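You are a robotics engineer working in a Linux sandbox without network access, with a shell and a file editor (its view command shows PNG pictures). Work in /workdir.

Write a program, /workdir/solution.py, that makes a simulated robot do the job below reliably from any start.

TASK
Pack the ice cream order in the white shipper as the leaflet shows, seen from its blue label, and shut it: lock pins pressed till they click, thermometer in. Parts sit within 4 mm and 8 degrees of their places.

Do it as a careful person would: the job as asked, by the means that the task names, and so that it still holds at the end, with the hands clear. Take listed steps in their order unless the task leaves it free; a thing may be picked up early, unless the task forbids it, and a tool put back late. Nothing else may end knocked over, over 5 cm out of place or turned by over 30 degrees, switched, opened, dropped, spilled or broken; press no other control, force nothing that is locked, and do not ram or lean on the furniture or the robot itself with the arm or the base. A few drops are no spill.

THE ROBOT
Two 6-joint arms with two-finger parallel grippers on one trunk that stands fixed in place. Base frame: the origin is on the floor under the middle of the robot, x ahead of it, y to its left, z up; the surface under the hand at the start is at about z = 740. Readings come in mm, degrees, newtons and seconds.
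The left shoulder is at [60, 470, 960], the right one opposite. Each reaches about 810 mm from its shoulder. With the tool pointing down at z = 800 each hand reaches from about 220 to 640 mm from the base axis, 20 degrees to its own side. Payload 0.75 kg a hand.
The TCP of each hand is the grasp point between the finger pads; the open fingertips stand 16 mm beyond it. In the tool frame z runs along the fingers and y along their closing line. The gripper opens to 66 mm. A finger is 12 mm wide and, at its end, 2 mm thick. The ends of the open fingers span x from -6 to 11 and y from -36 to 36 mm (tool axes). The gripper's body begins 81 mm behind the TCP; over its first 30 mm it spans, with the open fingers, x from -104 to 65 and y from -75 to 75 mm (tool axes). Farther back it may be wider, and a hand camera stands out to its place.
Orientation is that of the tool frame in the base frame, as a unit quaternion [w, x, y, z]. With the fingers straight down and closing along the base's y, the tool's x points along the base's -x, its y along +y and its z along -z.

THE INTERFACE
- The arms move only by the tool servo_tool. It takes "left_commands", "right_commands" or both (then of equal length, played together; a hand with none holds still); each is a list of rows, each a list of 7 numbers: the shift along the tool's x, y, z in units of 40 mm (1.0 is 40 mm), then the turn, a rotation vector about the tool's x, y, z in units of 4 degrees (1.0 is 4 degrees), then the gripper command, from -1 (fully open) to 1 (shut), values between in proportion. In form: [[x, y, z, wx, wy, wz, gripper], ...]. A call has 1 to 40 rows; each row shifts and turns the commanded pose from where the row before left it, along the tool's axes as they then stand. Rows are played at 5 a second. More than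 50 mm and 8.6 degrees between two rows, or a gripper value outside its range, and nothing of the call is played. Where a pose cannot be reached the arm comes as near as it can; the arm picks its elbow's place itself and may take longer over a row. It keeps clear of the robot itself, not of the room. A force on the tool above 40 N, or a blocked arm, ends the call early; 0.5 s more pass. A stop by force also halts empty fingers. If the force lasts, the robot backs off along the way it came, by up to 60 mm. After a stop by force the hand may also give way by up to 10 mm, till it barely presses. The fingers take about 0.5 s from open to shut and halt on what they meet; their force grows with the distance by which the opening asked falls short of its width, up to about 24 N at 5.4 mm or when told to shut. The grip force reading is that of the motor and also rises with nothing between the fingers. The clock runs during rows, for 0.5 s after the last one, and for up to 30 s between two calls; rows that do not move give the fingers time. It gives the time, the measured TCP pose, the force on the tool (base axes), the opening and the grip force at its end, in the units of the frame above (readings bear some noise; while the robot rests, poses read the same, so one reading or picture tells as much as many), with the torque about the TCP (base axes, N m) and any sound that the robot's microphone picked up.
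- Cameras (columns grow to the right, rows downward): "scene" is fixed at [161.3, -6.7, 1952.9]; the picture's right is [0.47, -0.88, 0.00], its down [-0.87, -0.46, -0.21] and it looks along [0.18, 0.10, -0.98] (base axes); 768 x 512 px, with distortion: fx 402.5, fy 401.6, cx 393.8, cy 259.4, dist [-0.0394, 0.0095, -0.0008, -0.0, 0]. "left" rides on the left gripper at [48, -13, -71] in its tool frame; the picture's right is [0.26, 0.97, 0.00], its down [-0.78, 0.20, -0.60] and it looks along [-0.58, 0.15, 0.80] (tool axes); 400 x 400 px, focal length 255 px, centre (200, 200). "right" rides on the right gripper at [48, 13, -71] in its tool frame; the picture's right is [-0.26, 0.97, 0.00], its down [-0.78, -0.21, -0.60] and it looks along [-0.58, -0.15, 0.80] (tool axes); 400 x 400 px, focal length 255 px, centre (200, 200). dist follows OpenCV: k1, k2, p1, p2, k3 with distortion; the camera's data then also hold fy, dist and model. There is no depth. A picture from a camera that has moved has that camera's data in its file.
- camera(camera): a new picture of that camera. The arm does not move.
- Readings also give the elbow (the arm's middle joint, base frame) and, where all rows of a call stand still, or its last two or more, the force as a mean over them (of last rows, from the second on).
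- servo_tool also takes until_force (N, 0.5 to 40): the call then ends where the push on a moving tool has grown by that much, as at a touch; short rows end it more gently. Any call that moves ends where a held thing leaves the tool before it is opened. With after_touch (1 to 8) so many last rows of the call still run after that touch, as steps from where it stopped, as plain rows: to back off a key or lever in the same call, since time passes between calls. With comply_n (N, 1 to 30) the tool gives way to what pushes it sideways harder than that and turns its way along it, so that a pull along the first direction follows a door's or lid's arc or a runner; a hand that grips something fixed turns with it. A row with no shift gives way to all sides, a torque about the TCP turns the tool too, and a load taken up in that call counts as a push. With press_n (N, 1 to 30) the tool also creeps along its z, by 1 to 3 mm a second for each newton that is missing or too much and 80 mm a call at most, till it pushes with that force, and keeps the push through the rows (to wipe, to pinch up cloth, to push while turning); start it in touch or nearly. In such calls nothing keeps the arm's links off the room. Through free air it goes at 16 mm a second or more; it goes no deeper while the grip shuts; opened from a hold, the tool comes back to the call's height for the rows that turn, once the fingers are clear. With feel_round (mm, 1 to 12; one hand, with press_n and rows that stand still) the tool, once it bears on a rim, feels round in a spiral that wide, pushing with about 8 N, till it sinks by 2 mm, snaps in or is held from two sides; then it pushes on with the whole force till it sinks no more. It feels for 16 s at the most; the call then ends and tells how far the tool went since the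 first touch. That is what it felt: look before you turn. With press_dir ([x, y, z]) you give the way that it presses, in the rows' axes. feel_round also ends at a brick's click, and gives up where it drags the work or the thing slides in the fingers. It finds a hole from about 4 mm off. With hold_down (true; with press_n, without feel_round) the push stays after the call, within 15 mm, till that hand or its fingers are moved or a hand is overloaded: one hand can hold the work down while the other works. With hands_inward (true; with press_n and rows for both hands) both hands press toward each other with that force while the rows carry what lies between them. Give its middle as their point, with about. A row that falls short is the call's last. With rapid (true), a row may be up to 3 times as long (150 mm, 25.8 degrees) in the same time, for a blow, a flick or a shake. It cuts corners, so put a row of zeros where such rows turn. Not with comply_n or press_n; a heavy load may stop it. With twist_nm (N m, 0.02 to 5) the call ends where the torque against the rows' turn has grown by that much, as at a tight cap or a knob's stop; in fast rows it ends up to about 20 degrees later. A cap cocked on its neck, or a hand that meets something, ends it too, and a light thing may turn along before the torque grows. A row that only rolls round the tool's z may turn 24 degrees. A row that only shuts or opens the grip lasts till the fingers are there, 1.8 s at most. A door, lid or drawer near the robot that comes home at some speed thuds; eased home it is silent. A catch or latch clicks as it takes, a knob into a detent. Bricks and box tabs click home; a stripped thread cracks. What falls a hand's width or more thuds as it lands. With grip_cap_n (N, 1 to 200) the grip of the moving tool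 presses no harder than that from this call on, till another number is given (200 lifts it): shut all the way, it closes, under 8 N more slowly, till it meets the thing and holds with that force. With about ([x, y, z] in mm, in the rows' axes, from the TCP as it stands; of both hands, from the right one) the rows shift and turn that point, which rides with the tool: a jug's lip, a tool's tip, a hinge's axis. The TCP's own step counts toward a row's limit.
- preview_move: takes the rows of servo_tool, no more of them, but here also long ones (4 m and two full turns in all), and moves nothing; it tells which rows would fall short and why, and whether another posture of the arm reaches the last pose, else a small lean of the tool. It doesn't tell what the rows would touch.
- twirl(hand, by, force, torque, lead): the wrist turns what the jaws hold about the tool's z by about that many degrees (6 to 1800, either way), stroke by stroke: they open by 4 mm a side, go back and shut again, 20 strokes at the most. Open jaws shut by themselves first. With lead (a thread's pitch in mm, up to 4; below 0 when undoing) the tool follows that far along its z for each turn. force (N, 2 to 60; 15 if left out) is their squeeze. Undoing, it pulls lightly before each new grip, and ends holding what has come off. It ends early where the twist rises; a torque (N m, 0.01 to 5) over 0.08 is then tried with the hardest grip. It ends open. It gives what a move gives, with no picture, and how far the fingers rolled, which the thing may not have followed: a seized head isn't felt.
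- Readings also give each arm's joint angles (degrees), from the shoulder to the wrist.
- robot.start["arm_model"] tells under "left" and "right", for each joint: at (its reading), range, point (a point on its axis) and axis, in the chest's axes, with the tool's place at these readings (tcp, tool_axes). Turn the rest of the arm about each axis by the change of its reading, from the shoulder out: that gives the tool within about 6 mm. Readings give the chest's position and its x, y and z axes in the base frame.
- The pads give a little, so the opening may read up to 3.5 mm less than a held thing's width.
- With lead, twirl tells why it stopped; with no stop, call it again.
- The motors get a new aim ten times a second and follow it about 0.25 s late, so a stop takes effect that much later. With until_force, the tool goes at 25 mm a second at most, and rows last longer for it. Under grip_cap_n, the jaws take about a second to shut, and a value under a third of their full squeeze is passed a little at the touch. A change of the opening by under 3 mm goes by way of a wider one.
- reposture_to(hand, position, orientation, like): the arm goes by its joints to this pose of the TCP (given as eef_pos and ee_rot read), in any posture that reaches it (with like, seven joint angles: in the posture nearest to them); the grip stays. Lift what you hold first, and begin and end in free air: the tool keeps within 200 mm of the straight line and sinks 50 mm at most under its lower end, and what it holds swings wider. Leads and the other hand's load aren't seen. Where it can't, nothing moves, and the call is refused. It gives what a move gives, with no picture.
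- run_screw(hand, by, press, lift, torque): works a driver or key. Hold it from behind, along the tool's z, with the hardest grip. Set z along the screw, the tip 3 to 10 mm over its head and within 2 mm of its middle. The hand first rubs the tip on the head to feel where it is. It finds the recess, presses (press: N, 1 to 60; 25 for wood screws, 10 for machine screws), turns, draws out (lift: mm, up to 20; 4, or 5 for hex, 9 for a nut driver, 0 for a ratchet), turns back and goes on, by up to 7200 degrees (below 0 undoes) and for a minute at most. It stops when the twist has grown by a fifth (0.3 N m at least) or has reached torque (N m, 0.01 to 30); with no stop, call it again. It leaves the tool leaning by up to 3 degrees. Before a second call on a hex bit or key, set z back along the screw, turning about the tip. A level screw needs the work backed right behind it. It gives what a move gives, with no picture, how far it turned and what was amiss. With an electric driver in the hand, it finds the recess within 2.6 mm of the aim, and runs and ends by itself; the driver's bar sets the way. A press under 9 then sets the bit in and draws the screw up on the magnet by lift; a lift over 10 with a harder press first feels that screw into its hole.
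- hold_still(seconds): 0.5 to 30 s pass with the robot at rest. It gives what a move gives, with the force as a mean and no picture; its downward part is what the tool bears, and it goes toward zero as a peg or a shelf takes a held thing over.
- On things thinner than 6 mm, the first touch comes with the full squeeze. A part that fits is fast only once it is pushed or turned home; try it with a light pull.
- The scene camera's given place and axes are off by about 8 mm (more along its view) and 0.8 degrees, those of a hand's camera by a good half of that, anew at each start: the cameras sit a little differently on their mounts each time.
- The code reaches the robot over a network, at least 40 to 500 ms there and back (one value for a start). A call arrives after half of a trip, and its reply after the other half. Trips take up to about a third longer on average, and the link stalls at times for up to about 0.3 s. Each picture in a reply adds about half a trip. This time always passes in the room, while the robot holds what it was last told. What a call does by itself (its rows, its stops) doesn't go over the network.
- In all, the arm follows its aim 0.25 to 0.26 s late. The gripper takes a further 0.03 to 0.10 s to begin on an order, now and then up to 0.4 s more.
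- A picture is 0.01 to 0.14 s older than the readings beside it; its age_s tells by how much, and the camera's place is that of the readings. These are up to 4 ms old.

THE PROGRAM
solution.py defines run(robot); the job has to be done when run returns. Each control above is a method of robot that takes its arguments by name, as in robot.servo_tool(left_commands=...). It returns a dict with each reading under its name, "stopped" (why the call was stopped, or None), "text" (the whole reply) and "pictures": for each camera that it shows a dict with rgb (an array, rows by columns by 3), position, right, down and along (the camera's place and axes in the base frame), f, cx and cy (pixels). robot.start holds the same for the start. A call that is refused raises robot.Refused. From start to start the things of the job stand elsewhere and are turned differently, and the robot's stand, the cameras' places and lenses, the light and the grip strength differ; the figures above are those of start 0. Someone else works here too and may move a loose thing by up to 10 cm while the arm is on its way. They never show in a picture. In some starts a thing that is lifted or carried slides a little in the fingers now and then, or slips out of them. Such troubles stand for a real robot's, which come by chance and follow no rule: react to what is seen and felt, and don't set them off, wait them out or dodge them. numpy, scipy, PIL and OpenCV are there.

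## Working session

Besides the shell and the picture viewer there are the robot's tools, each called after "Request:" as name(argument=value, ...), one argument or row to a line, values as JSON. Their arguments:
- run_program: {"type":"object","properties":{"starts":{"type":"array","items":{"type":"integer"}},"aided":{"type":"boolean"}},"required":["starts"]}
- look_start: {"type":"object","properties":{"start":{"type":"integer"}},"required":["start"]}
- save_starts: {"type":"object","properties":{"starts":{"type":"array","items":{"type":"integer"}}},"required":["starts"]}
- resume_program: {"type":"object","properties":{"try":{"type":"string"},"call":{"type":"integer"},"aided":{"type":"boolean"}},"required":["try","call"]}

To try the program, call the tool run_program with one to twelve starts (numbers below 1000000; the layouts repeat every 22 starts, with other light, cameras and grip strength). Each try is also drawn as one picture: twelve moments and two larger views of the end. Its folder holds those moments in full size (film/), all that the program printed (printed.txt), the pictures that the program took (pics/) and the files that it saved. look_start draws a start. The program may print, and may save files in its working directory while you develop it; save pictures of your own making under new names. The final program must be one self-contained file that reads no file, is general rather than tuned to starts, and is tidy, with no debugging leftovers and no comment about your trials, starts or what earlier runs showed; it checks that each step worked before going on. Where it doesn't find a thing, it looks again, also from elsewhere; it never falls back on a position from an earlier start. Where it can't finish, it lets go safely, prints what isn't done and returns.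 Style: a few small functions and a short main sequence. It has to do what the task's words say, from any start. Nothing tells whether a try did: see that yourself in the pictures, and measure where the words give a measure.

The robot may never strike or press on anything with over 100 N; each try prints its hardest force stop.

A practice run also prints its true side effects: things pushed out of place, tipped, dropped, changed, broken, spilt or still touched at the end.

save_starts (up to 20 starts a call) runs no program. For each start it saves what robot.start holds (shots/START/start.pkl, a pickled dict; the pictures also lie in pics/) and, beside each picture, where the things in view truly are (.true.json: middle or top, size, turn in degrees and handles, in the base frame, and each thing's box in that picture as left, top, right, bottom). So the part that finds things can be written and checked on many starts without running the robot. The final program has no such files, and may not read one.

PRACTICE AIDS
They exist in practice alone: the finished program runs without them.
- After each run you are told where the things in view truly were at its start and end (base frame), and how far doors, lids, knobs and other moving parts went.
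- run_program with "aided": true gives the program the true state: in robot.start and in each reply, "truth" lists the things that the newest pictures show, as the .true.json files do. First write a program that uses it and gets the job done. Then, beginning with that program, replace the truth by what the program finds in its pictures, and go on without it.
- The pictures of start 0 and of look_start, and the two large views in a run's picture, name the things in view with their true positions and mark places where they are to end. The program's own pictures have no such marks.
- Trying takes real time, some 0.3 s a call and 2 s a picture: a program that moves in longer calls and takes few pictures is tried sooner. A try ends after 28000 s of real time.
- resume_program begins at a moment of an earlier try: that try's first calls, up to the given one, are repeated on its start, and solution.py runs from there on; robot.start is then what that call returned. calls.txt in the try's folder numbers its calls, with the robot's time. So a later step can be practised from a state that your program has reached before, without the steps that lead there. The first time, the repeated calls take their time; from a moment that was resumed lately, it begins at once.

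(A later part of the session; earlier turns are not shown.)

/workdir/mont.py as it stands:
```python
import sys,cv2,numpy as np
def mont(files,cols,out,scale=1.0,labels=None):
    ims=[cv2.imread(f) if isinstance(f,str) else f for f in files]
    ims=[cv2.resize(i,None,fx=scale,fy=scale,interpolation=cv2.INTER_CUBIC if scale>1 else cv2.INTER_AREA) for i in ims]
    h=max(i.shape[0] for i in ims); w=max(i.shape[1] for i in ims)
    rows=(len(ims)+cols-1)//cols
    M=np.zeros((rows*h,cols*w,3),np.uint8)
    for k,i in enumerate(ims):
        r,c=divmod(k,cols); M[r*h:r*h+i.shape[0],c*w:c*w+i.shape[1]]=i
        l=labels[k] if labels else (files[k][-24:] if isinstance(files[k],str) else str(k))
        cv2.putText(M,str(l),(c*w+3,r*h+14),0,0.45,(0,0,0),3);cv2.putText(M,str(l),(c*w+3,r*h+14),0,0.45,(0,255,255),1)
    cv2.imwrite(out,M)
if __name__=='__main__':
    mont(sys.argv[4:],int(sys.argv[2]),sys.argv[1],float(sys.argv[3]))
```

```bash
cd /workdir; ls runs/003_start0 runs/003_start0/pics; cut -c1-400 runs/003_start0/printed.txt; cat runs/003_start0/calls.txt | cut -c1-200
```

```text
runs/003_start0:
calls.txt
film
film.png
pics
printed.txt
solution.py

runs/003_start0/pics:
000_left.json
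000_left.png
000_right.json
000_right.png
000_scene.json
000_scene.png
002_left.json
002_left.png
004_left.json
004_left.png
007_left.json
007_left.png
009_left.json
009_left.png
011_left.json
011_left.png
013_left.json
013_left.png
016_left.json
016_left.png
/workdir/runs/003_start0 ['.link', 'solution.py', 'printed.txt', 'pics'] 3.13.15 (main, Aug  5 2026, 12:25:43) [GCC 15.3.0] ['Refused', 'start']
dict_keys(['stopped', 'text', 'time', 'left_eef_pos', 'left_ee_rot', 'left_contact_force', 'left_wrist_torque', 'left_grip_width', 'left_finger_force', 'left_joint angles', 'left_elbow', 'right_eef_pos', 'right_ee_rot', 'right_contact_force', 'right_wrist_torque', 'right_grip_width', 'right_finger_force', 'right_joint angles', 'right_elbow', 'chest position', 'chest axes', 'truth', 'pictures', 'ar
[{'name': 'insulated shipper', 'centre': [557.0, 171.0, 788.0], 'size': [376.0, 234.0, 97.0], 'yaw': -91.0, 'tilt': 0, 'foot_top_z': [740.0, 837.0]}, {'name': 'shipper lid', 'centre': [493.0, 574.0, 768.0], 'size': [376.0, 234.0, 56.0], 'yaw': -90.0, 'tilt': 0, 'foot_top_z': [740.0, 796.0]}, {'name': 'slim ice brick', 'centre': [549.0, -90.0, 789.0], 'size': [150.0, 18.0, 82.0], 'yaw': 0.0, 'tilt'
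1.3593337535858154 3.4 [ 600.  520. 1050.] [-3.  -1.5 -0.2] [-0.93355254  0.24423274  0.14846561] [] None
0.6212508678436279
0.5414254665374756 4.8 [ 650.  520. 1000.] [-3.4  0.7 -0.2] [-0.82551927  0.86370463  0.12257049] [] None
0.31728148460388184
0.516533374786377 6.1 [ 680.  440. 1020.] [-15.2  36.  -11.4] [-1.02237683  0.40886867 -0.13459846] [] None
0.5896620750427246
0.5157876014709473 7.3 [ 680.  600. 1020.] [-16.5 -82.1  -9.8] [-0.82559907  0.05315361  0.12258234] [] None
0.3269343376159668
0.5763390064239502 8.8 [680. 600. 930.] [-15.4 -82.1 -30.6] [-0.93904865  1.67403478  0.10759285] [] None
0.3123779296875
0.7981853485107422 10.8 [680. 440. 930.] [-18.1 -80.1  -9.5] [-0.7800337   0.1816289  -0.21823115] [] None
0.35298848152160645
1.2993295192718506 14.0 [450. 170. 980.] [-15.9 -78.1  -6.9] [-0.22918151 -0.45836303 -0.11459076] [] None
0.6306822299957275
time: 14.0
left_eef_pos: [434.1, 91.9, 973.1]
left_ee_rot: [0.004, 0.001, 1.0, -0.002]
left_contact_force: [-7.4, 8.2, -3.5]
left_wrist_torque: [-0.04, -0.15, 0.0]
left_grip_width: 65.9
left_finger_force: 0.1
left_joint angles: [45.4, 37.7, 0.0, 50.1, -0.2, 91.8, 45.3]
left_elbow: [222.2, 305.9, 1161.2]
right_eef_pos: [324.8, -141.0, 1014.1]
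right_ee_rot: [-0.003, -0.001, 1.0, -0.004]
right_contact_force: [-0.9, -0.7, -0.4]
right_wrist_torque: [0.03, -0.04, 0.01]
right_grip_width: 65.9
right_finger_force: 0.1
right_joint angles: [51.1, 12.9, 0.0, 81.9, 0.1, 85.7, 51.0]
right_elbow: [139.0, -372.9, 1238.8]
left joints allow a turn about the tool's z of: [220.0, -130.0]
chest position: [0.1, 0.1, 960.0]
chest axes: [[1.0, 0.0, 0.0], [0.0, 1.0, 0.0], [0.0, 0.0, 1.0]]
dict_keys(['stopped', 'text', 'time', 'left_eef_pos', 'left_ee_rot', 'left_contact_force', 'left_wrist_torque', 'left_grip_width', 'left_finger_force', 'left_joint angles', 'left_elbow', 'right_eef_pos', 'right_ee_rot', 'right_contact_force', 'right_wrist_torque', 'right_grip_width', 'right_finger_force', 'right_joint angles', 'right_elbow', "left joints allow a turn about the tool's z of", 'chest
taken
dict_keys(['stopped', 'text', 'taken', 'truth', 'pictures'])
[{'name': 'insulated shipper', 'centre': [557.0, 171.0, 788.0], 'size': [376.0, 234.0, 97.0], 'yaw': -91.0, 'tilt': 0, 'foot_top_z': [740.0, 837.0]}, {'name': 'shipper lid', 'centre': [493.0, 574.0, 768.0], 'size': [376.0, 234.0, 56.0], 'yaw': -90.0, 'tilt': 0, 'foot_top_z': [740.0, 796.0]}, {'name': 'slim ice brick', 'centre': [549.0, -90.0, 789.0], 'size': [150.0, 18.0, 82.0], 'yaw': 0.0, 'tilt'
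{'stopped': None, 'text': 'left hand would fall short: row 1 (row 1: the arm is stretched; short by 551.0 mm and 0.0 degrees; no clear posture reaches the last pose from here)', 'left hand would fall short': 'row 1 (row 1: the arm is stretched; short by 551.0 mm and 0.0 degrees; no clear posture reaches the last pose from here)', 'truth': [{'name': 'insulated shipper', 'centre': [557.0, 171.0, 788
1 3.4 s servo_tool
2 3.5 s camera
3 4.8 s servo_tool
4 4.9 s camera
5 6.1 s servo_tool
6 6.2 s camera
7 7.3 s servo_tool
8 7.4 s camera
9 8.8 s servo_tool
10 8.9 s camera
11 10.8 s servo_tool
12 10.9 s camera
13 14.0 s servo_tool
14 14.1 s camera
15 14.2 s preview_move
```

```bash
cd /workdir; python3 -c "
from mont import *
import glob
fs=sorted(glob.glob('runs/003_start0/pics/0*_left.png'))[1:7]
mont([cv2.rotate(cv2.imread(f),cv2.ROTATE_180) for f in fs],3,'tmp/a.png',1.3)"; grep -o "'name': '[a-z ]*'" runs/003_start0/printed.txt | sort | uniq -c
```

```text
      6 'name': 'chocolate ice cream cup'
      3 'name': 'dial thermometer'
      3 'name': 'insulated shipper'
      3 'name': 'long card divider'
      6 'name': 'pistachio ice cream cup'
      3 'name': 'shipper lid'
      6 'name': 'short card divider'
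     12 'name': 'slim ice brick'
      6 'name': 'strawberry ice cream cup'
```

View /workdir/tmp/a.png

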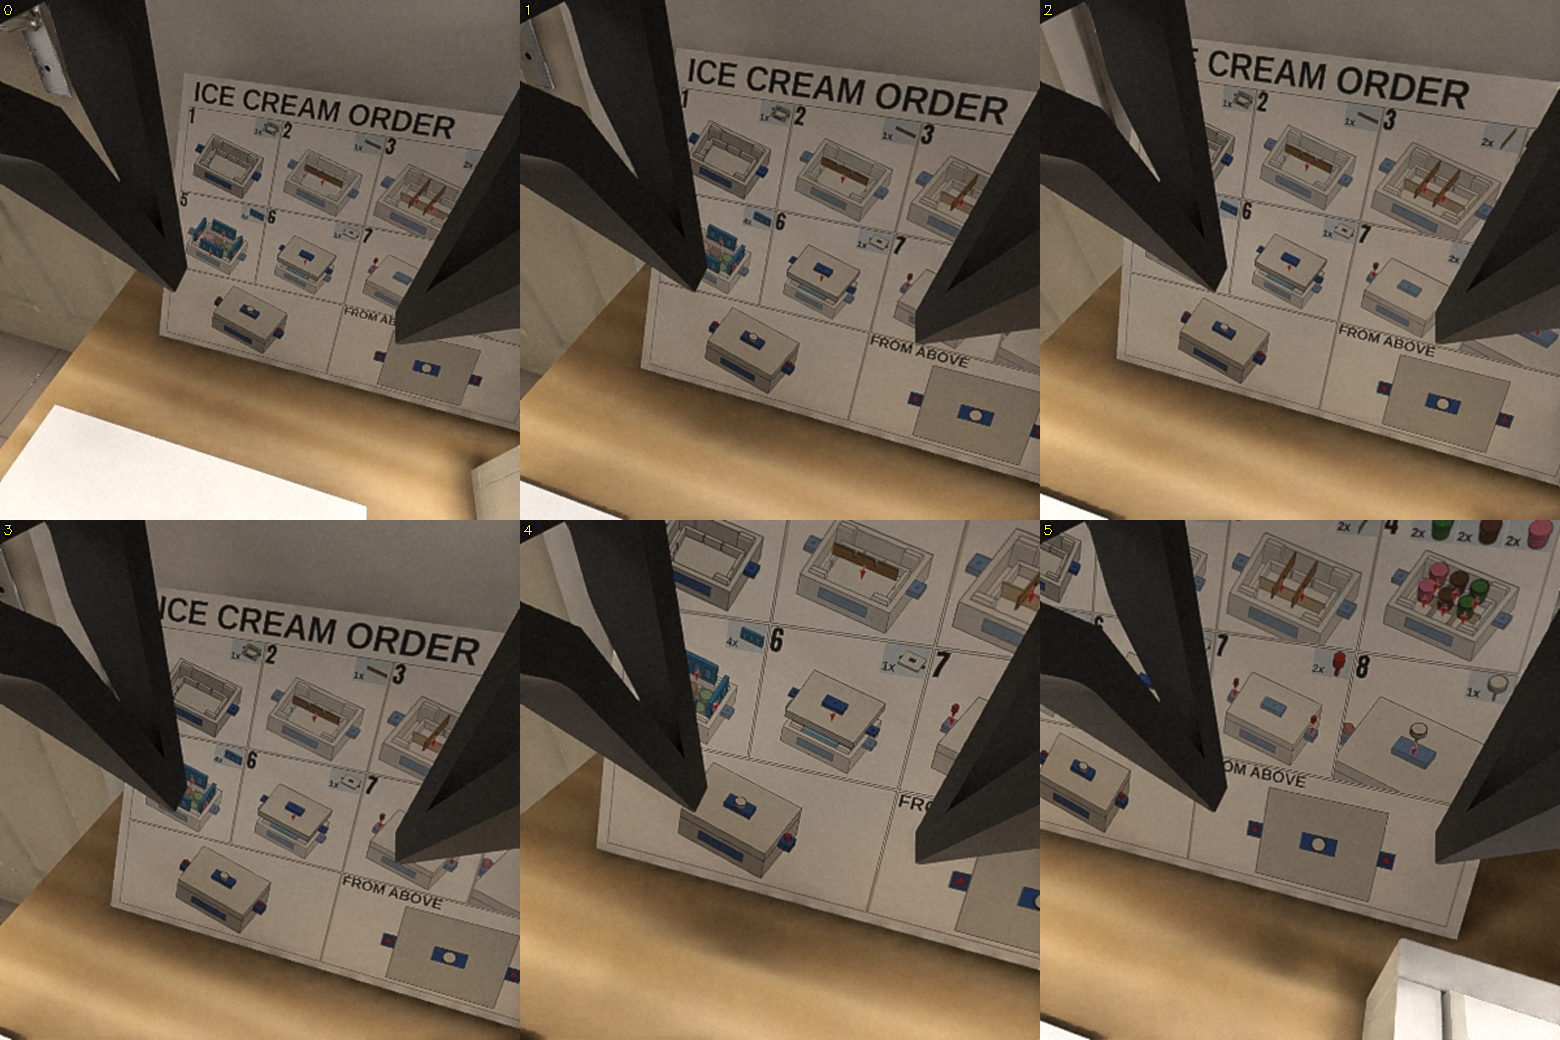

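```bash
cd /workdir
mkdir -p dev; cat > dev/xlib.py <<'E'
import numpy as np, pickle, time, os, sys, cv2
from scipy.spatial.transform import Rotation as Rot
np.set_printoptions(precision=2,suppress=True,linewidth=170)
def rv(v): return cv2.Rodrigues(np.radians(np.asarray(v,float)))[0]
def rx(a): return rv([a,0,0])
def ry(a): return rv([0,a,0])
def rz(a): return rv([0,0,a])
def lg(R): return Rot.from_matrix(R).as_rotvec(degrees=True)
D=np.diag([-1.,1,-1])
def ori(yaw=0,pitch=0,roll=0): return rz(yaw)@ry(-pitch)@rx(roll)@D
SG={'left':1,'right':-1}
def fk(h,q):
    s=SG[h]
    R=rz(-s*q[0])@ry(q[1]); p=np.array([60,470*s,960.])+R@[59.55,0,300]
    R=R@ry(q[2]); p=p+R@[0,0,300]
    R=R@rz(-s*q[3])@ry(q[4])@rz(-s*q[5])
    return p+R@[0,0,199.7],R
def ik(h,p,R,near=None):
    s=SG[h]
    w=p-R[:,2]*199.7-[60,470*s,960]
    d=np.linalg.norm(w); L1=305.85;L2=300
    if d>604: return None
    q1=-s*np.degrees(np.arctan2(w[1],w[0]))
    a=np.degrees(np.arccos((L1*L1+d*d-L2*L2)/(2*L1*d))); e=np.degrees(np.arccos((d*d-L1*L1-L2*L2)/(2*L1*L2)))
    q2=np.degrees(np.arctan2(np.hypot(w[0],w[1]),w[2]))-a-11.227; q3=e+11.227
    M=(rz(-s*q1)@ry(q2+q3)).T@R
    a,b,c=Rot.from_matrix(M).as_euler('ZYZ',degrees=True)
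    return np.array([q1,q2,q3,-s*a,b,-s*c])
def pose(r,h):
    q=r[h+'_ee_rot']; return np.array(r[h+'_eef_pos'],float), Rot.from_quat([q[1],q[2],q[3],q[0]]).as_matrix()
def joints(r,h): return np.array(r[h+'_joint angles'])[[0,1,3,4,5,6]]
def rows(p0,R0,p1,R1,g,step=30,ang=6):
    v=lg(R0.T@R1)
    n=int(max(1,np.ceil(np.linalg.norm(p1-p0)/step),np.ceil(np.linalg.norm(v)/ang)))
    out=[];R=R0
    for i in range(n):
        out.append([*(R.T@(p1-p0)/n/40),*(v/n/4),g]); R=R@rv(v/n)
    return [[float(v) for v in r] for r in out]
LOG=[]
class Arm:
    def __init__(s,robot,h):
        s.robot=robot;s.h=h;s.r=robot.start;s.p,s.R=pose(s.r,h);s.g=-1
    def go(s,p=None,R=None,g=None,step=30,ang=6,tag='',extra=0,**kw):
        p=s.p if p is None else np.array(p,float); R=s.R if R is None else R
        if ik(s.h,p,R) is None: print('unreach',p); return None
        if g is not None: s.g=g
        rw=rows(s.p,s.R,p,R,s.g,step,ang)+[[0,0,0,0,0,0,s.g]]*extra
        for i in range(0,len(rw),40):
            s.r=s.robot.servo_tool(**{s.h+'_commands':rw[i:i+40]},**kw)
            if s.r['stopped']: print('STOP',s.r['stopped']); break
        s.p,s.R=p,R
        s.log(tag); return s.r
    def log(s,tag):
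        LOG.append(dict(kind='move',h=s.h,tag=tag,p=s.p,R=s.R,r={k:v for k,v in s.r.items() if k!='pictures'}))
    def hold(s,t,tag=''):
        s.r=s.robot.hold_still(seconds=t); s.log(tag)
    def pic(s,tag='',cam=None):
        cam=cam or s.h
        c=s.robot.camera(camera=cam)
        LOG.append(dict(kind='pic',h=cam,tag=tag,pic=c['pictures'][cam],truth=c.get('truth'),r={k:v for k,v in s.r.items() if k not in('pictures','truth')},p=s.p,R=s.R))
        return c['pictures'][cam]
def save(): pickle.dump(LOG,open('log.pkl','wb'))
def find(r,name): return [t for t in r['truth'] if name in t['name']]
CAMP={'left':np.array([48,-13,-71.]),'right':np.array([48,13,-71.])}
CAMA={'left':np.array([-.58,.15,.8]),'right':np.array([-.58,-.15,.8])}
def lookat(h,t,dist,R): return np.array(t)-R@(CAMP[h]+CAMA[h]*dist)
E
cat > dev/e1.py <<'E'
def run(robot):
    L=Arm(robot,'left');Rr=Arm(robot,'right')
    Rr.go([300,-450,1000],ori(0))
    rng=np.random.default_rng(0)
    c=np.array(find(robot.start,'insulated')[0]['centre'])
    def view(A,t,d,R,tag,zmin=875):
        p=lookat(A.h,t,d,R)
        if p[2]<zmin: print('low',p); return
        if A.go(p,R,extra=2): A.pic(tag)
    for yaw,pit,d in [(0,0,330),(0,-15,260),(0,-30,240),(-45,0,300),(-90,0,300),(-90,-20,240),(-130,0,250),(30,0,300),(45,-10,230),(-20,20,300),(-60,25,330)]:
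        view(L,c+[0,0,0],d,ori(yaw,pit),'ship')
    for off,yaw,pit in [([0,100,0],60,-10),([0,100,0],0,-20),([70,30,0],0,0),([70,-30,0],-20,10),([0,-100,0],-70,10),([-70,30,0],-100,-10),([0,170,30],0,-10),([0,170,30],-90,0)]:
        view(L,c+off,185,ori(yaw,pit),'shipnear',860)
    c=np.array(find(robot.start,'lid')[0]['centre'])
    for off,yaw,pit,d in [([0,0,0],0,-10,330),([0,0,0],-60,10,300),([0,0,0],60,10,300),([0,0,20],0,0,160),([0,-170,-10],40,0,200)]:
        view(L,c+off,d,ori(yaw,pit),'lid',830)
    c=np.array(find(robot.start,'long')[0]['centre'])
    for off,yaw,pit,d in [([0,0,0],0,-10,330),([0,0,0],0,15,230),([0,0,0],0,0,170),([-42,78,0],0,10,175),([-42,-78,0],0,10,175),([0,132,20],0,15,170),([0,0,0],-90,-10,200),([0,-130,0],-30,0,170),([0,-130,0],-90,10,180),([-42,0,0],-90,0,180)]:
        view(L,c+off,d,ori(yaw,pit),'div',825)
    L.go([300,450,1000],ori(0))
    L.pic('scene','scene')
    c=np.array(find(robot.start,'brick')[1]['centre'])
    for off,yaw,pit,d in [([-60,-25,0],0,-10,330),([0,-25,0],0,0,220),([0,-25,0],45,10,260),([0,-100,0],90,10,230),([-70,-25,-20],10,10,220),([-180,-25,0],30,0,230)]:
        view(Rr,c+off,d,ori(yaw,pit),'brick',850)
    save()
E
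cat dev/xlib.py dev/e1.py > solution.py; python3 -c "
exec(open('dev/xlib.py').read())
for i in (0,6,12):
  d=pickle.load(open(f'shots/{i}/start.pkl','rb'))
  for h in SG:
    m=d['arm_model'][h]; q=np.array(m['at'])[[0,1,3,4,5,6]]
    p,R=fk(h,q); P,RR=pose(d,h); print(p-P,lg(R@RR.T),ik(h,p,R)-q, p-m['tcp'])
    c=d['pictures'][h]; print('  ',RR.T@(c['position']-P), np.array2string(R.T@np.c_[c['right'],c['down'],c['along']],precision=4).replace('\n',''))
"
```

```text
[-0.17 -0.13 -0.02] [ 0.07  0.04 -0.09] [ 0.  0. -0.  0.  0. -0.] [ -0.07  -0.03 960.08]
   [ 49.11 -13.19 -70.95] [[ 0.2581 -0.7744 -0.5777] [ 0.9661  0.2075  0.1537] [ 0.0008 -0.5978  0.8016]]
[ 0.   -0.24  0.1 ] [-0.04 -0.01  0.04] [ 0.  0. -0. -0.  0.  0.] [ -0.1   -0.04 960.  ]
   [ 47.64  11.37 -70.09] [[-0.2554 -0.7751 -0.578 ] [ 0.9668 -0.2044 -0.1529] [ 0.0004 -0.5979  0.8016]]
[ 0.21 -0.11 -0.02] [-0.05  0.04 -0.11] [ 0.  0. -0. -0.  0.  0.] [ -0.09  -0.01 960.08]
   [ 46.91 -11.86 -71.06] [[ 0.2584 -0.7753 -0.5763] [ 0.9661  0.2076  0.1539] [ 0.0004 -0.5964  0.8027]]
[-0.36 -0.08  0.18] [ 0.07 -0.04  0.02] [-0.  0. -0.  0.  0. -0.] [ -0.06   0.02 960.08]
   [ 48.51  14.01 -69.96] [[-0.2553 -0.776  -0.5768] [ 0.9669 -0.2042 -0.153 ] [ 0.0008 -0.5967  0.8024]]
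[0.05 0.01 0.04] [-0.09  0.12 -0.07] [-0.  0. -0.  0.  0. -0.] [ -0.05   0.01 960.04]
   [ 47.14 -13.57 -71.21] [[ 0.2571 -0.7756 -0.5764] [ 0.9664  0.2067  0.1529] [ 0.0005 -0.5963  0.8028]]
[-0.19  0.14 -0.08] [ 0.01  0.05 -0.01] [ 0.  0. -0.  0.  0. -0.] [ -0.09   0.04 960.02]
   [ 46.96  13.45 -69.68] [[-0.2567 -0.7756 -0.5766] [ 0.9664 -0.2053 -0.1539] [ 0.0011 -0.5968  0.8024]]
```

Request:
run_program(
  starts=[9],
  aided=true,
)

```text
start 9: the program ran to its end; ended at 101 s after 71 calls; force stops 0; side effects: none; picture: runs/004_start9/film.png
truly, at the start (base frame, mm): insulated shipper middle [570.0, 188.0, 788.0], turned -88.0 degrees; shipper lid middle [477.0, 564.0, 768.0], turned -2.0 degrees; slim ice brick middle [549.0, -90.0, 789.0], turned 0.0 degrees; slim ice brick middle [549.0, -140.0, 789.0], turned 0.0 degrees; slim ice brick middle [549.0, -190.0, 789.0], turned 0.0 degrees; slim ice brick middle [549.0, -240.0, 789.0], turned 0.0 degrees; strawberry ice cream cup middle [341.0, -165.0, 774.0], turned -90.0 degrees; strawberry ice cream cup middle [419.0, -240.0, 774.0], turned -115.0 degrees; chocolate ice cream cup middle [305.0, -351.0, 766.0], turned 77.0 degrees; chocolate ice cream cup middle [419.0, -90.0, 774.0], turned -90.0 degrees; pistachio ice cream cup middle [341.0, -90.0, 774.0], turned -40.0 degrees; pistachio ice cream cup middle [419.0, -165.0, 774.0], turned -65.0 degrees; long card divider middle [356.0, 190.0, 768.0], turned -90.0 degrees; short card divider middle [314.0, 268.0, 768.0], turned -90.0 degrees; short card divider middle [314.0, 112.0, 768.0], turned -90.0 degrees; dial thermometer middle [359.0, 322.0, 778.0], turned -90.0 degrees
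truly, at the end (base frame, mm): insulated shipper middle [570.0, 188.0, 788.0], turned -88.0 degrees; shipper lid middle [477.0, 564.0, 768.0], turned -2.0 degrees; slim ice brick middle [549.0, -90.0, 789.0], turned 0.0 degrees; slim ice brick middle [549.0, -140.0, 789.0], turned 0.0 degrees; slim ice brick middle [549.0, -190.0, 789.0], turned 0.0 degrees; slim ice brick middle [549.0, -240.0, 789.0], turned 0.0 degrees; strawberry ice cream cup middle [341.0, -165.0, 774.0], turned -90.0 degrees; strawberry ice cream cup middle [419.0, -240.0, 774.0], turned -115.0 degrees; chocolate ice cream cup middle [305.0, -351.0, 766.0], turned 77.0 degrees; chocolate ice cream cup middle [419.0, -90.0, 774.0], turned -90.0 degrees; pistachio ice cream cup middle [341.0, -90.0, 774.0], turned -40.0 degrees; pistachio ice cream cup middle [419.0, -165.0, 774.0], turned -65.0 degrees; long card divider middle [356.0, 190.0, 768.0], turned -90.0 degrees; short card divider middle [314.0, 268.0, 768.0], turned -90.0 degrees; short card divider middle [314.0, 112.0, 768.0], turned -90.0 degrees; dial thermometer middle [359.0, 322.0, 778.0], turned -90.0 degrees
unreach [506.16 162.   946.94]
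unreach [551.52 165.   938.39]
unreach [613.58 278.05 917.  ]
unreach [539.61 127.2  914.11]
low [567.51 168.69 853.53]
low [531.59 150.4  853.53]
```

```bash
cd /workdir; cat > dev/show.py <<'E'
import sys,pickle,cv2
sys.path.insert(0,'/workdir')
from mont import mont
L=pickle.load(open(sys.argv[1]+'/log.pkl','rb'))
P=[e for e in L if e['kind']=='pic']
idx=eval(sys.argv[2]); cols=int(sys.argv[3]); sc=float(sys.argv[4])
idx=[i for i in idx if i<len(P)]
mont([P[i]['pic']['rgb'][::-1,::-1,::-1].copy() if P[i]['h']!='scene' else P[i]['pic']['rgb'][:,:,::-1].copy() for i in idx],cols,sys.argv[5] if len(sys.argv)>5 else 'tmp/a.png',sc,[f"{i} {P[i]['tag']}" for i in idx])
print(len(P))
E
python3 dev/show.py runs/004_start9 "range(0,13)" 4 1; python3 dev/show.py runs/004_start9 "list(range(13,28))+list(range(29,34))" 5 0.9 tmp/b.png
```

```text
35
35
```

View /workdir/tmp/a.png

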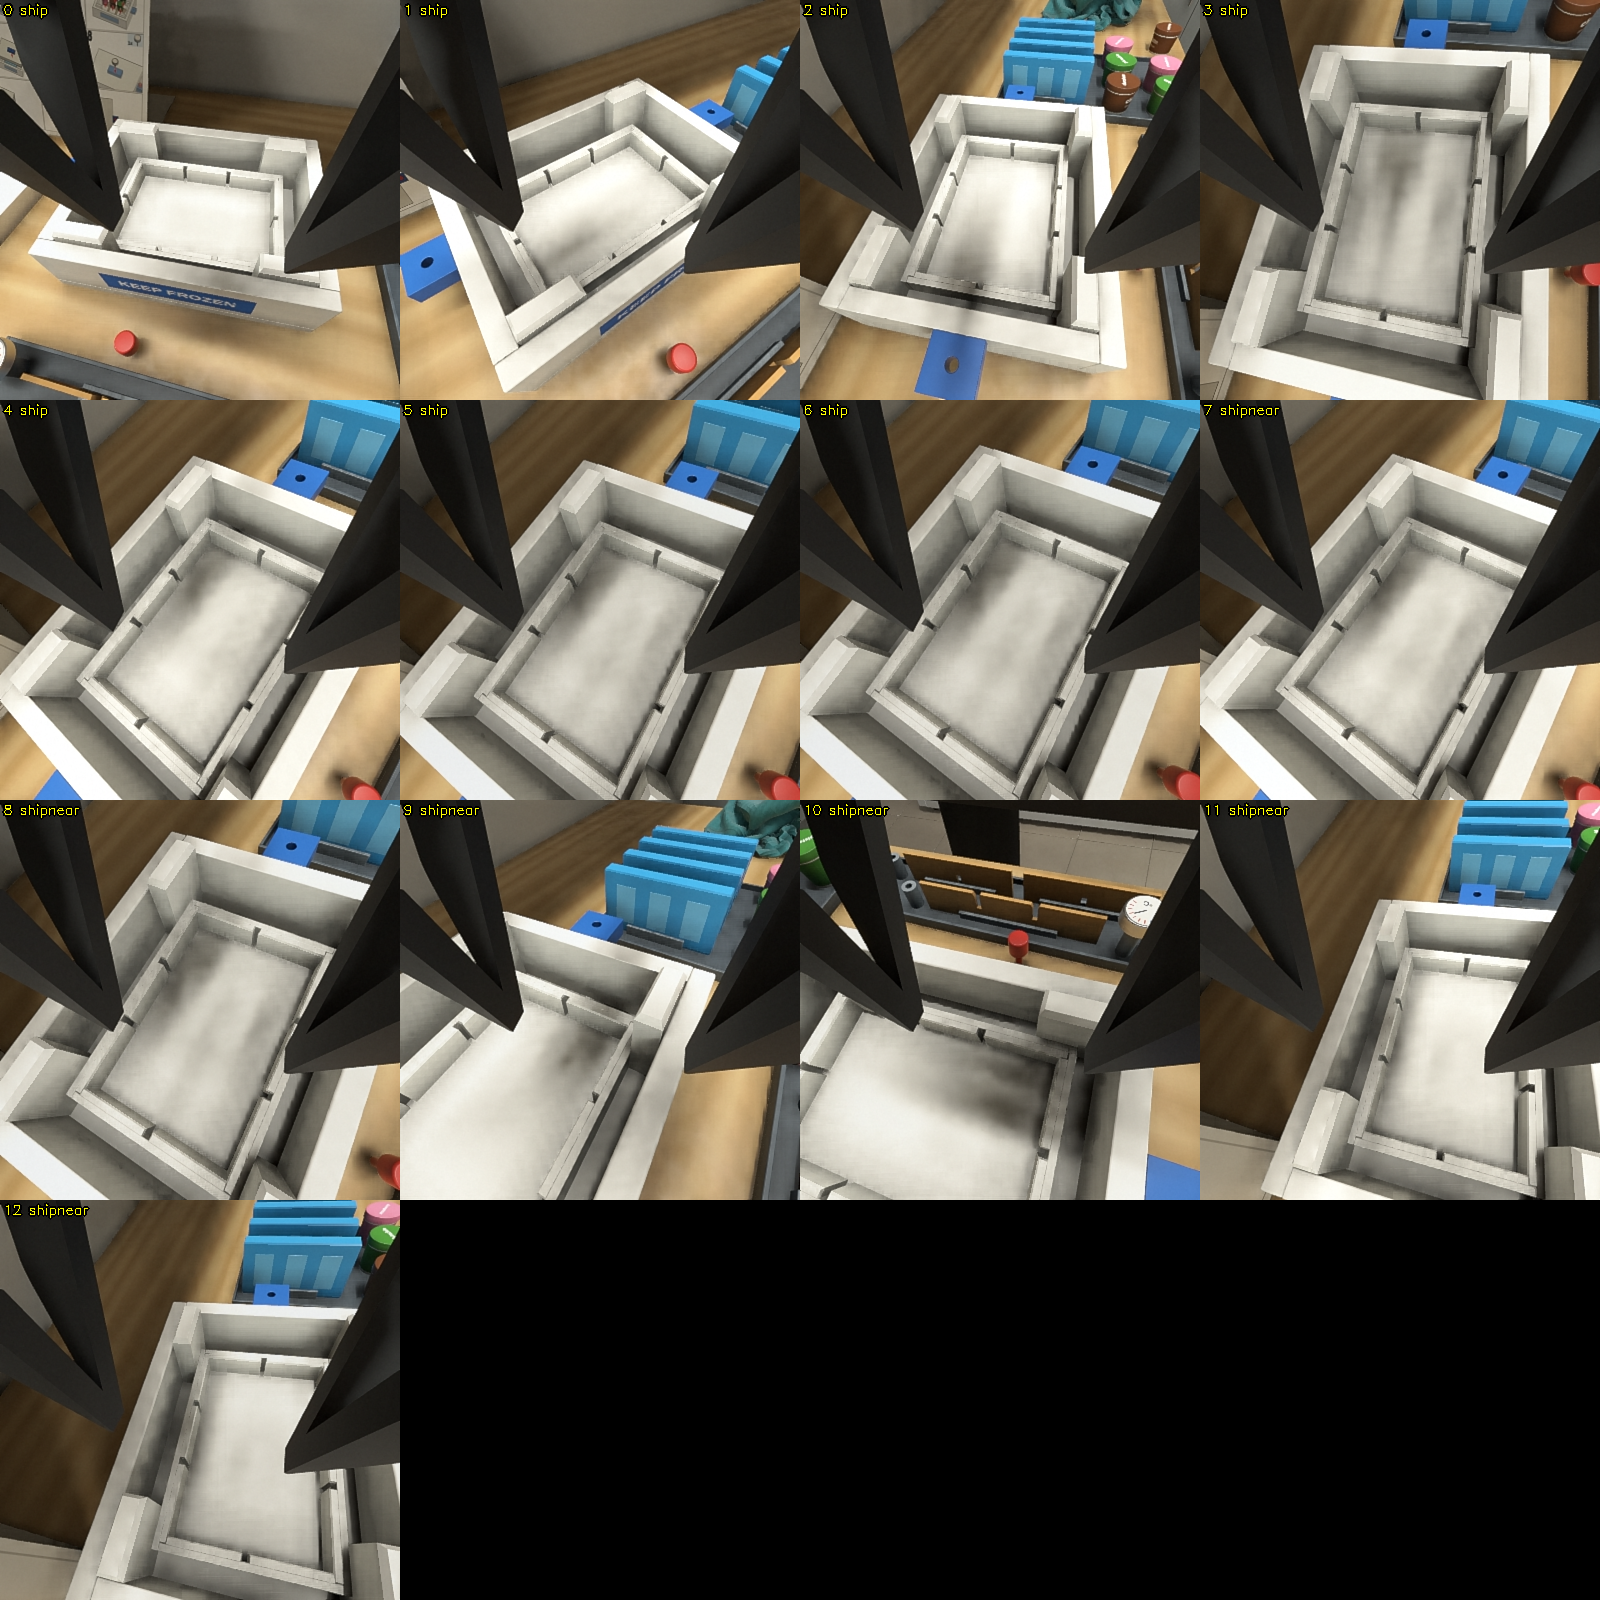

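View /workdir/tmp/b.png

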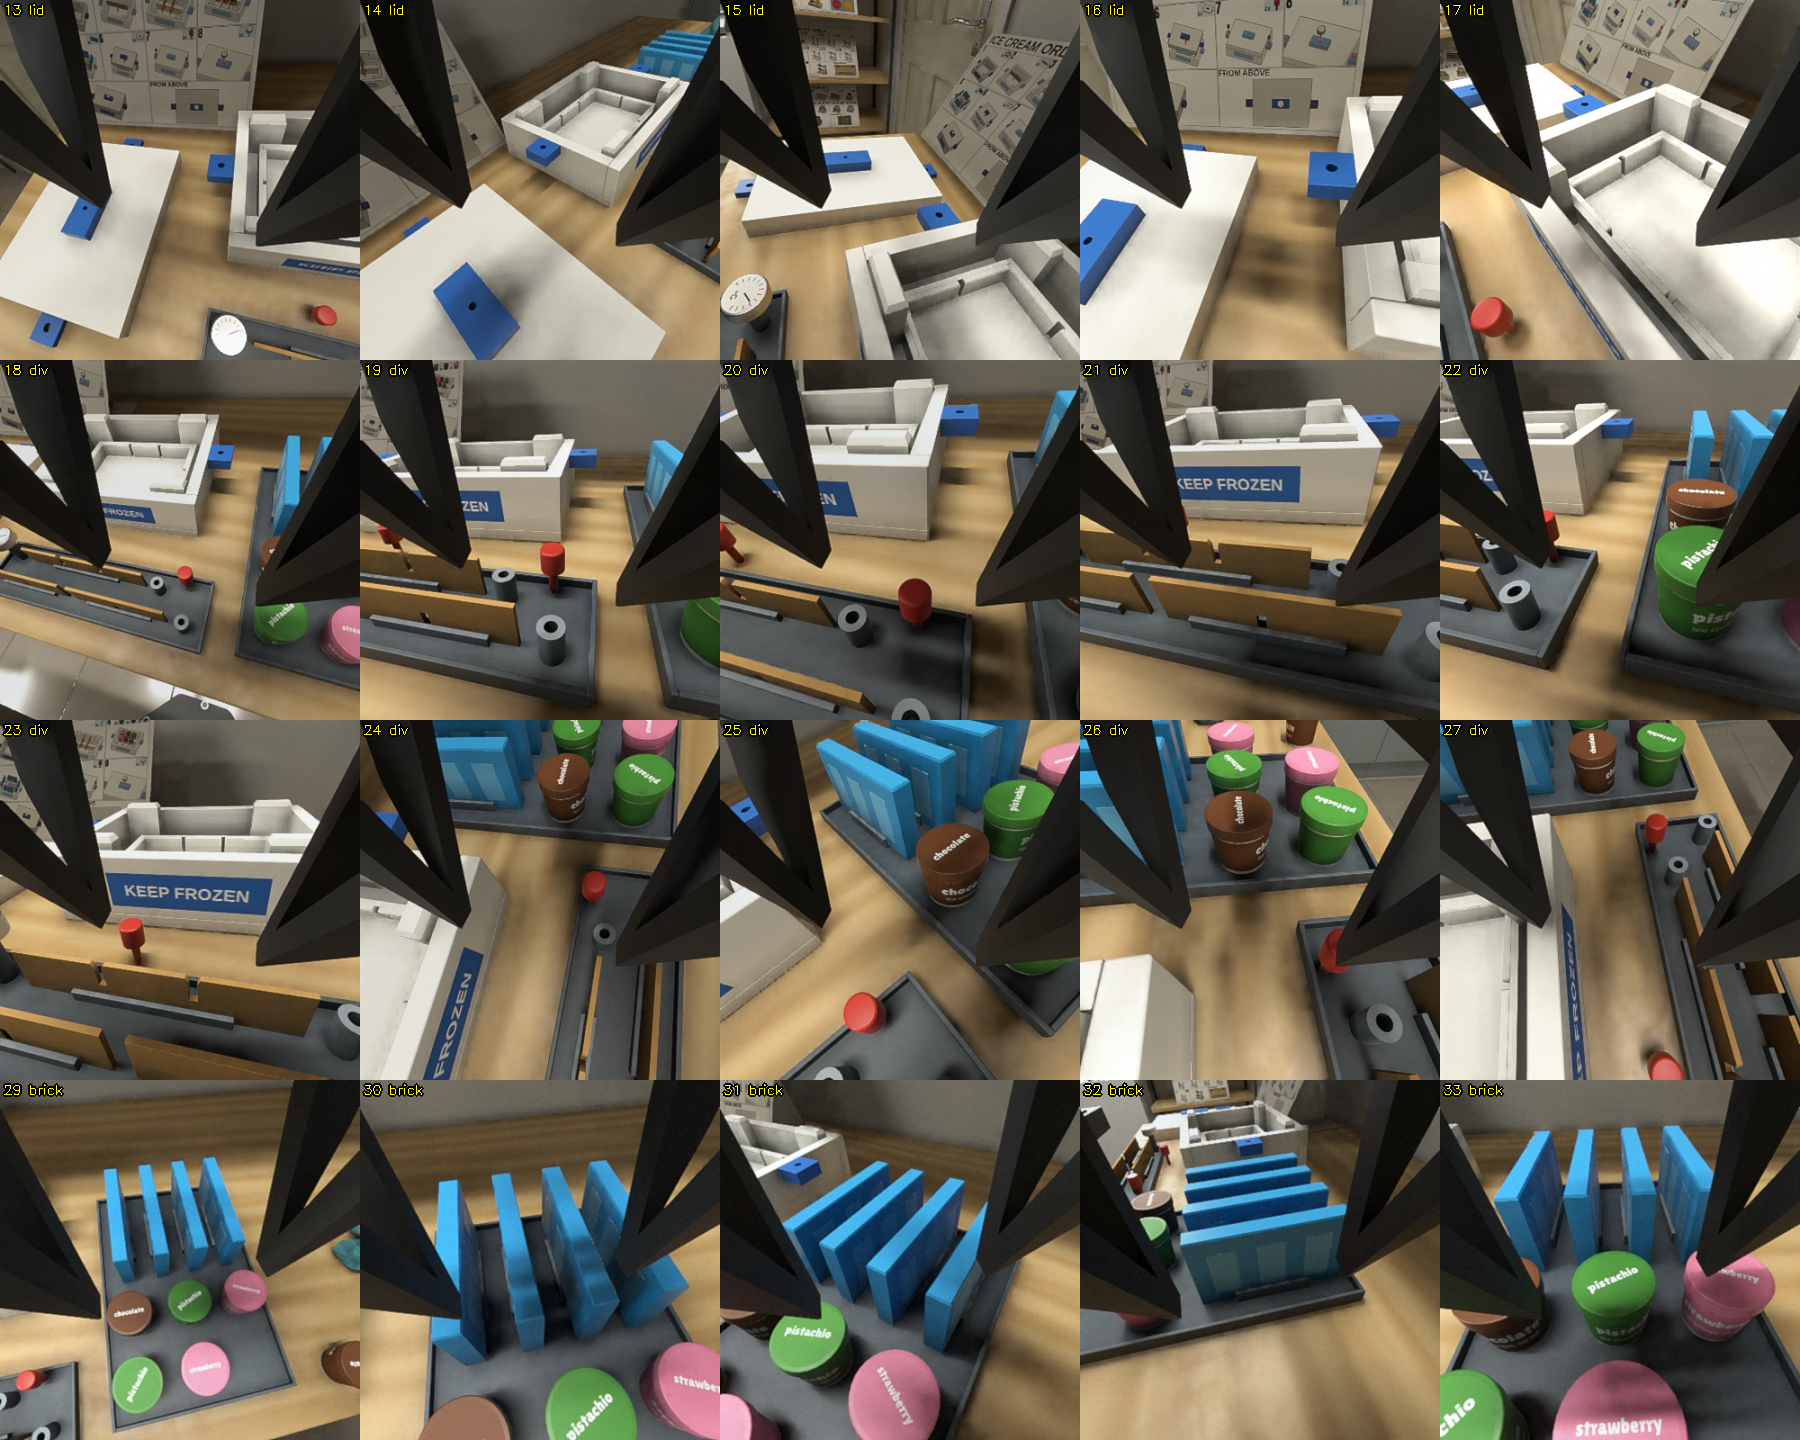

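```bash
cd /workdir; python3 -c "
exec(open('dev/xlib.py').read())
L=pickle.load(open('runs/004_start9/log.pkl','rb'))
base=set(L[0]['r'])
for e in L:
  if e['kind']=='move':
    h=e['h'];r=e['r'];p,R=pose(r,h); q=joints(r,h)
    if np.linalg.norm(p-e['p'])<20 or len(set(r)-base)>1: print(h[0],r['time'],q,ik(h,e['p'],e['R'])-q,p-e['p'],r[h+'_contact_force'],{k:r[k] for k in set(r)-base if 'allow' not in k})
print([e['r']['text'][-330:] for e in L if e['kind']=='move'][5])
"
```

```text
r 3.2 [  4.5 -20.5 122.6   0.7  78.4   4. ] [ 0.26 -0.66  0.41 -0.7  -0.24  0.76] [ 1.4  1.3 -0.9] [5.4, 0.3, 1.9] {}
l 5.5 [41.1 25.7 68.1  0.2 86.4 41.2] [-0.12  0.63 -0.27 -0.2  -0.56 -0.22] [-3.1  0.6  3.6] [-6.0, 5.6, -0.9] {'left_mean force': [-5.85, 4.39, -1.82], 'right_mean force': [4.63, 0.88, 1.43]}
l 8.4 [ 28.4  21.8  81.8   0.1  77.8 -16.7] [ 0.02 -1.53  0.27 -0.1  -0.14  0.12] [  0.32  -0.37 -11.1 ] [5.6, -4.1, 0.3] {'left_mean force': [5.98, -3.87, 0.11], 'right_mean force': [3.71, 0.89, 0.91]}
l 11.3 [ 18.   30.1  65.8   0.5  84.  -72.1] [ 0.07  0.61 -0.61 -0.5   0.1   0.17] [-2.  -0.2  2.1] [-5.2, 1.0, -0.6] {'left_mean force': [-7.05, 2.22, -1.3], 'right_mean force': [3.27, 0.42, 1.09]}
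l 13.4 [ 31.8  52.8  31.2 -16.8 105.8 -61.6] [ 0.34  0.74 -0.51 -0.73  0.2   0.39] [-0.1   0.88  3.8 ] [-10.7, 8.1, -2.3] {'left_mean force': [-9.52, 5.92, -1.95], 'right_mean force': [2.81, 0.54, 0.41]}
l 15.3 [ 33.4  60.6  14.3 -12.9 116.7 -35.2] [  8.4  -13.01  20.77  12.9  -19.36 107.  ] [ 55.02 108.71 -15.2 ] [-2.8, 2.6, 0.1] {'left hand out of reach, approached as far as the arm can': 'row 5 (row 5: the arm is stretched; short by 4.0 mm and 3.0 degrees)'}
l 16.6 [ 31.5  61.8  12.5 -10.8 115.9 -41.4] [  8.81 -54.28 101.82   0.11 -76.09  68.82] [149.12  -4.19  33.39] [0.0, 0.2, 1.1] {'left hand out of reach, approached as far as the arm can': 'row 2 (row 2: the arm is stretched; short by 19.0 mm and 6.0 degrees)'}
l 17.6 [ 31.4  62.4  13.6 -10.8 115.2 -41.7] [-23.82 -57.25 105.8   39.96 -71.77 -30.02] [ 109.97 -138.34   23.69] [2.5, -1.1, -1.2] {'left hand out of reach, approached as far as the arm can': 'row 1 (row 1: the arm is stretched; short by 19.0 mm and 5.0 degrees)'}
l 18.7 [ 31.4  62.1  13.  -11.1 115.5 -39.5] [-10.43 -15.51  40.41  21.08 -33.79 118.88] [-16.86 -26.53  58.07] [-1.8, 2.0, 1.4] {'left hand out of reach, approached as far as the arm can': 'row 1 (row 1: the arm is stretched; short by 6.0 mm and 3.0 degrees)'}
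l 20.1 [ 31.6  63.   14.5 -12.4 114.1 -44.2] [-11.88  -6.42  20.3   19.35  -6.69  64.9 ] [  4.59 -56.55  35.66] [-0.2, 0.9, -2.0] {'left hand out of reach, approached as far as the arm can': 'row 2 (row 2: the arm is stretched; short by 6.0 mm and 6.0 degrees)'}
l 22.2 [ 35.7  37.5  64.5   0.8  75.5 -37. ] [ -8.57  20.05 -30.9   -0.8   13.35  64.13] [-90.1  -45.65  34.8 ] [9.0, -7.3, 0.6] {'left_mean force': [8.25, -5.59, -0.39], 'right_mean force': [2.11, 0.19, -0.1]}
l 26.9 [  26.5   26.6   83.1   -4.5   59.6 -143.8] [ 2.75  5.76 -3.8  -5.43 12.32 76.43] [26.81 -9.51 31.07] [6.5, -3.8, -0.5] {'left_mean force': [7.16, -4.16, -0.7], 'right_mean force': [2.09, 0.44, 0.02]}
l 30.8 [ 24.6  58.5  15.2  -7.2 106.3 -64.7] [-10.37 -22.83  52.26   9.65 -19.73  78.58] [ 66.93 -90.75  47.27] [-4.5, 2.5, -1.5] {'left hand out of reach, approached as far as the arm can': 'row 15 (row 15: the arm is stretched; short by 3.0 mm and 3.0 degrees)'}
l 31.9 [ 24.6  59.5  13.5  -7.1 106.7 -67.2] [-18.53 -27.14  60.96   7.1  -33.52 -16.73] [  38.55 -165.5    55.6 ] [-2.8, 1.8, -0.2] {'left hand out of reach, approached as far as the arm can': 'row 1 (row 1: the arm is stretched; short by 4.0 mm and 2.0 degrees)'}
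l 36.3 [20.6  8.  86.1 -3.  95.8 20.8] [-30.09  -7.97  19.4    1.35 -11.46 -29.99] [  36.91 -176.5    48.13] [6.2, -3.4, 0.9] {'left_mean force': [6.37, -2.35, 0.91], 'right_mean force': [1.34, 0.1, -0.16]}
l 39.8 [ -9.2  -3.4 109.8   4.6  67.2 -71. ] [-30.01  13.88  -3.55   6.28  -1.92 -32.95] [  37.33 -169.18   68.25] [6.6, 1.1, 1.4] {'left_mean force': [5.41, 0.91, 1.21], 'right_mean force': [1.12, 0.05, -0.01]}
l 45.1 [ 35.6  22.3  79.4 -16.8  80.7  98.8] [-21.99 -15.22  31.59   5.66 -21.14 -19.73] [  36.3  -163.92   50.25] [-6.5, 4.4, -1.4] {'left_mean force': [-5.65, 4.28, -1.55], 'right_mean force': [1.05, 0.16, -0.42]}
l 48.6 [13.7 17.4 97.9 -6.9 64.4 16.9] [-26.27  -0.35  13.04   6.9  -12.39 -29.47] [  40.4 -161.5   56.7] [4.1, -2.3, -0.6] {'left_mean force': [4.95, -1.5, -0.02], 'right_mean force': [1.03, 0.33, -0.31]}
l 51.5 [37.3 35.6 70.4 -6.8 75.1 79.1] [-17.85 -16.17  36.19   6.8  -21.12 -19.65] [  42.06 -156.97   40.7 ] [-6.5, 5.5, -1.8] {'left_mean force': [-6.21, 5.11, -0.5], 'right_mean force': [0.87, 0.35, -0.04]}
l 54.5 [ 63.   55.4  14.    3.2 118.8  66.8] [ -8.16 -48.4   82.67   5.04 -36.59 -13.5 ] [  45.21 -162.9     6.13] [-1.8, 4.2, 0.3] {'left hand out of reach, approached as far as the arm can': 'row 10 (row 10: the arm is stretched; short by 10.0 mm and 1.0 degrees)'}
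l 56.9 [ 70.1  38.7  75.4 -21.3  69.2  78.6] [ -3.84 -29.83  47.35   1.35 -25.21   1.56] [  50.34 -146.8    -8.45] [3.6, -9.6, -1.0] {'left_mean force': [3.06, -8.37, -1.82], 'right_mean force': [1.02, 0.27, -0.06]}
l 58.8 [58.4 44.6 62.2 -6.8 76.8 61.6] [ -8.4  -26.04  49.22   6.8  -26.78 -11.6 ] [  51.  -145.7   14.2] [-4.4, 7.1, -0.9] {'left_mean force': [-4.11, 7.76, -0.1], 'right_mean force': [0.57, 0.09, -0.12]}
l 60.9 [ 63.1  27.3  98.1 -17.8  57.5  73.9] [ -8.8  -24.14  39.68   3.21 -23.44  -7.85] [  50.87 -144.75    6.24] [3.1, -5.1, -1.2] {'left_mean force': [3.15, -5.75, -1.94], 'right_mean force': [0.8, 0.33, -0.19]}
l 63.4 [ 69.9  56.   45.4 -15.2  80.7  73.7] [ -2.52 -33.35  61.39   2.62 -33.33   1.97] [  55.27 -146.55    0.34] [-4.5, 11.5, -0.6] {'left_mean force': [-3.49, 9.59, 0.32], 'right_mean force': [0.78, 0.06, -0.38]}
l 66.2 [ 57.5  19.6 107.3 -24.5  52.6  72.9] [-15.56 -21.59  35.14   4.16 -22.75 -14.12] [  44.4  -147.4    16.51] [3.4, -5.3, -2.5] {'left_mean force': [3.13, -5.52, -1.95], 'right_mean force': [0.45, 0.0, 0.11]}
l 70.7 [ 54.   41.1  61.4 -12.1  88.9 -32.4] [-10.67 -25.89  47.85   3.93 -26.22 -10.06] [  46.1  -148.81   22.54] [-5.8, 8.0, -0.4] {'left_mean force': [-5.29, 7.44, -0.85], 'right_mean force': [0.74, 0.43, 0.07]}
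l 73.2 [ 59.6  67.5  16.5  -7.1 103.4   8.3] [ -1.47 -36.07  72.56   7.1  -43.89  19.83] [ 64.37 -85.87  21.2 ] [-3.7, 6.0, -0.3] {'left hand out of reach, approached as far as the arm can': 'row 8 (row 8: joint 2 at its end (1 is at the shoulder); short by 16.0 mm and 5.0 degrees)'}
l 76.7 [ 51.   56.2  41.5   0.4  85.8 -58.5] [ -3.56 -31.77  61.37   9.05 -40.1    9.75] [ 74.4  -99.82   7.3 ] [0.6, -1.7, -3.1] {'left_mean force': [1.58, -2.17, -2.34], 'right_mean force': [0.75, 0.22, -0.08]}
l 79.0 [ 45.6  35.6  73.2  -8.4  78.8 -62.2] [ -2.63 -25.94  50.26   8.4  -31.92  15.17] [ 117.  -100.1   35.4] [5.8, -6.7, -1.0] {'left_mean force': [6.28, -6.2, -0.55], 'right_mean force': [0.35, 0.19, -0.1]}
r 86.5 [43.5 27.  62.3  6.9 97.5 43.9] [ 0.31  0.97 -0.97  0.07  0.39  0.43] [ 0.01 -3.4   3.03] [-5.8, -5.6, -3.2] {'left_mean force': [1.3, -1.0, -1.87], 'right_mean force': [-5.44, -5.53, -2.57]}
r 88.8 [38.5 37.1 65.   0.5 77.2 38.3] [-0.06  0.55  0.34 -0.5  -0.19  0.14] [-0.5  2.9  7. ] [-1.3, 0.4, 1.1] {'left_mean force': [1.84, -0.64, -1.43], 'right_mean force': [-0.78, -0.61, 1.49]}
r 91.7 [ 30.7  18.   98.1   3.   55.3 -15.8] [-0.23 -1.27  0.3   0.04 -0.08 -0.25] [-0.61  1.82 -7.87] [7.0, 3.8, -0.2] {'left_mean force': [2.35, -1.02, -1.24], 'right_mean force': [5.65, 3.67, -0.1]}
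r 94.6 [ 10.9  28.6  83.1  11.7  66.8 -83.6] [ 0.19  0.46 -0.4  -1.   -0.13  0.57] [-1.8   1.52  2.45] [-7.1, -0.5, 0.0] {'left_mean force': [2.26, -1.24, -0.44], 'right_mean force': [-7.0, -1.1, -0.18]}
r 98.7 [ 46.3  21.  101.7  -7.5  49.5  40.9] [ 0.23  0.21 -0.03 -0.33 -0.18  0.33] [-0.07 -1.02  1.12] [-2.1, -3.0, -0.4] {'left_mean force': [2.48, -1.2, 0.01], 'right_mean force': [-2.75, -3.06, -0.71]}
r 100.7 [ 51.3   8.4 111.6  -0.1  60.1  21.6] [ 0.1  -0.85  0.38  0.1   0.37 -0.2 ] [ 2.21  1.38 -3.6 ] [3.8, 4.1, -1.2] {'left_mean force': [2.77, -1.18, -0.3], 'right_mean force': [3.71, 4.37, -1.02]}
ue: [0.0, 0.07, -0.01]
right_grip_width: 66.0
right_finger_force: 0.1
right_joint angles: [4.2, -20.7, 0.0, 123.0, 0.8, 78.3, 3.9]
right_elbow: [10.0, -473.9, 1261.9]
left joints allow a turn about the tool's z of: [140.0, -210.0]
chest position: [-0.0, -0.0, 959.9]
chest axes: [[1.0, 0.0, 0.0], [0.0, 1.0, 0.0], [0.0, 0.0, 1.0]]
```

```bash
cd /workdir; python3 dev/show.py runs/004_start9 "[3,9,10,23]" 2 2.2
```

```text
35
```

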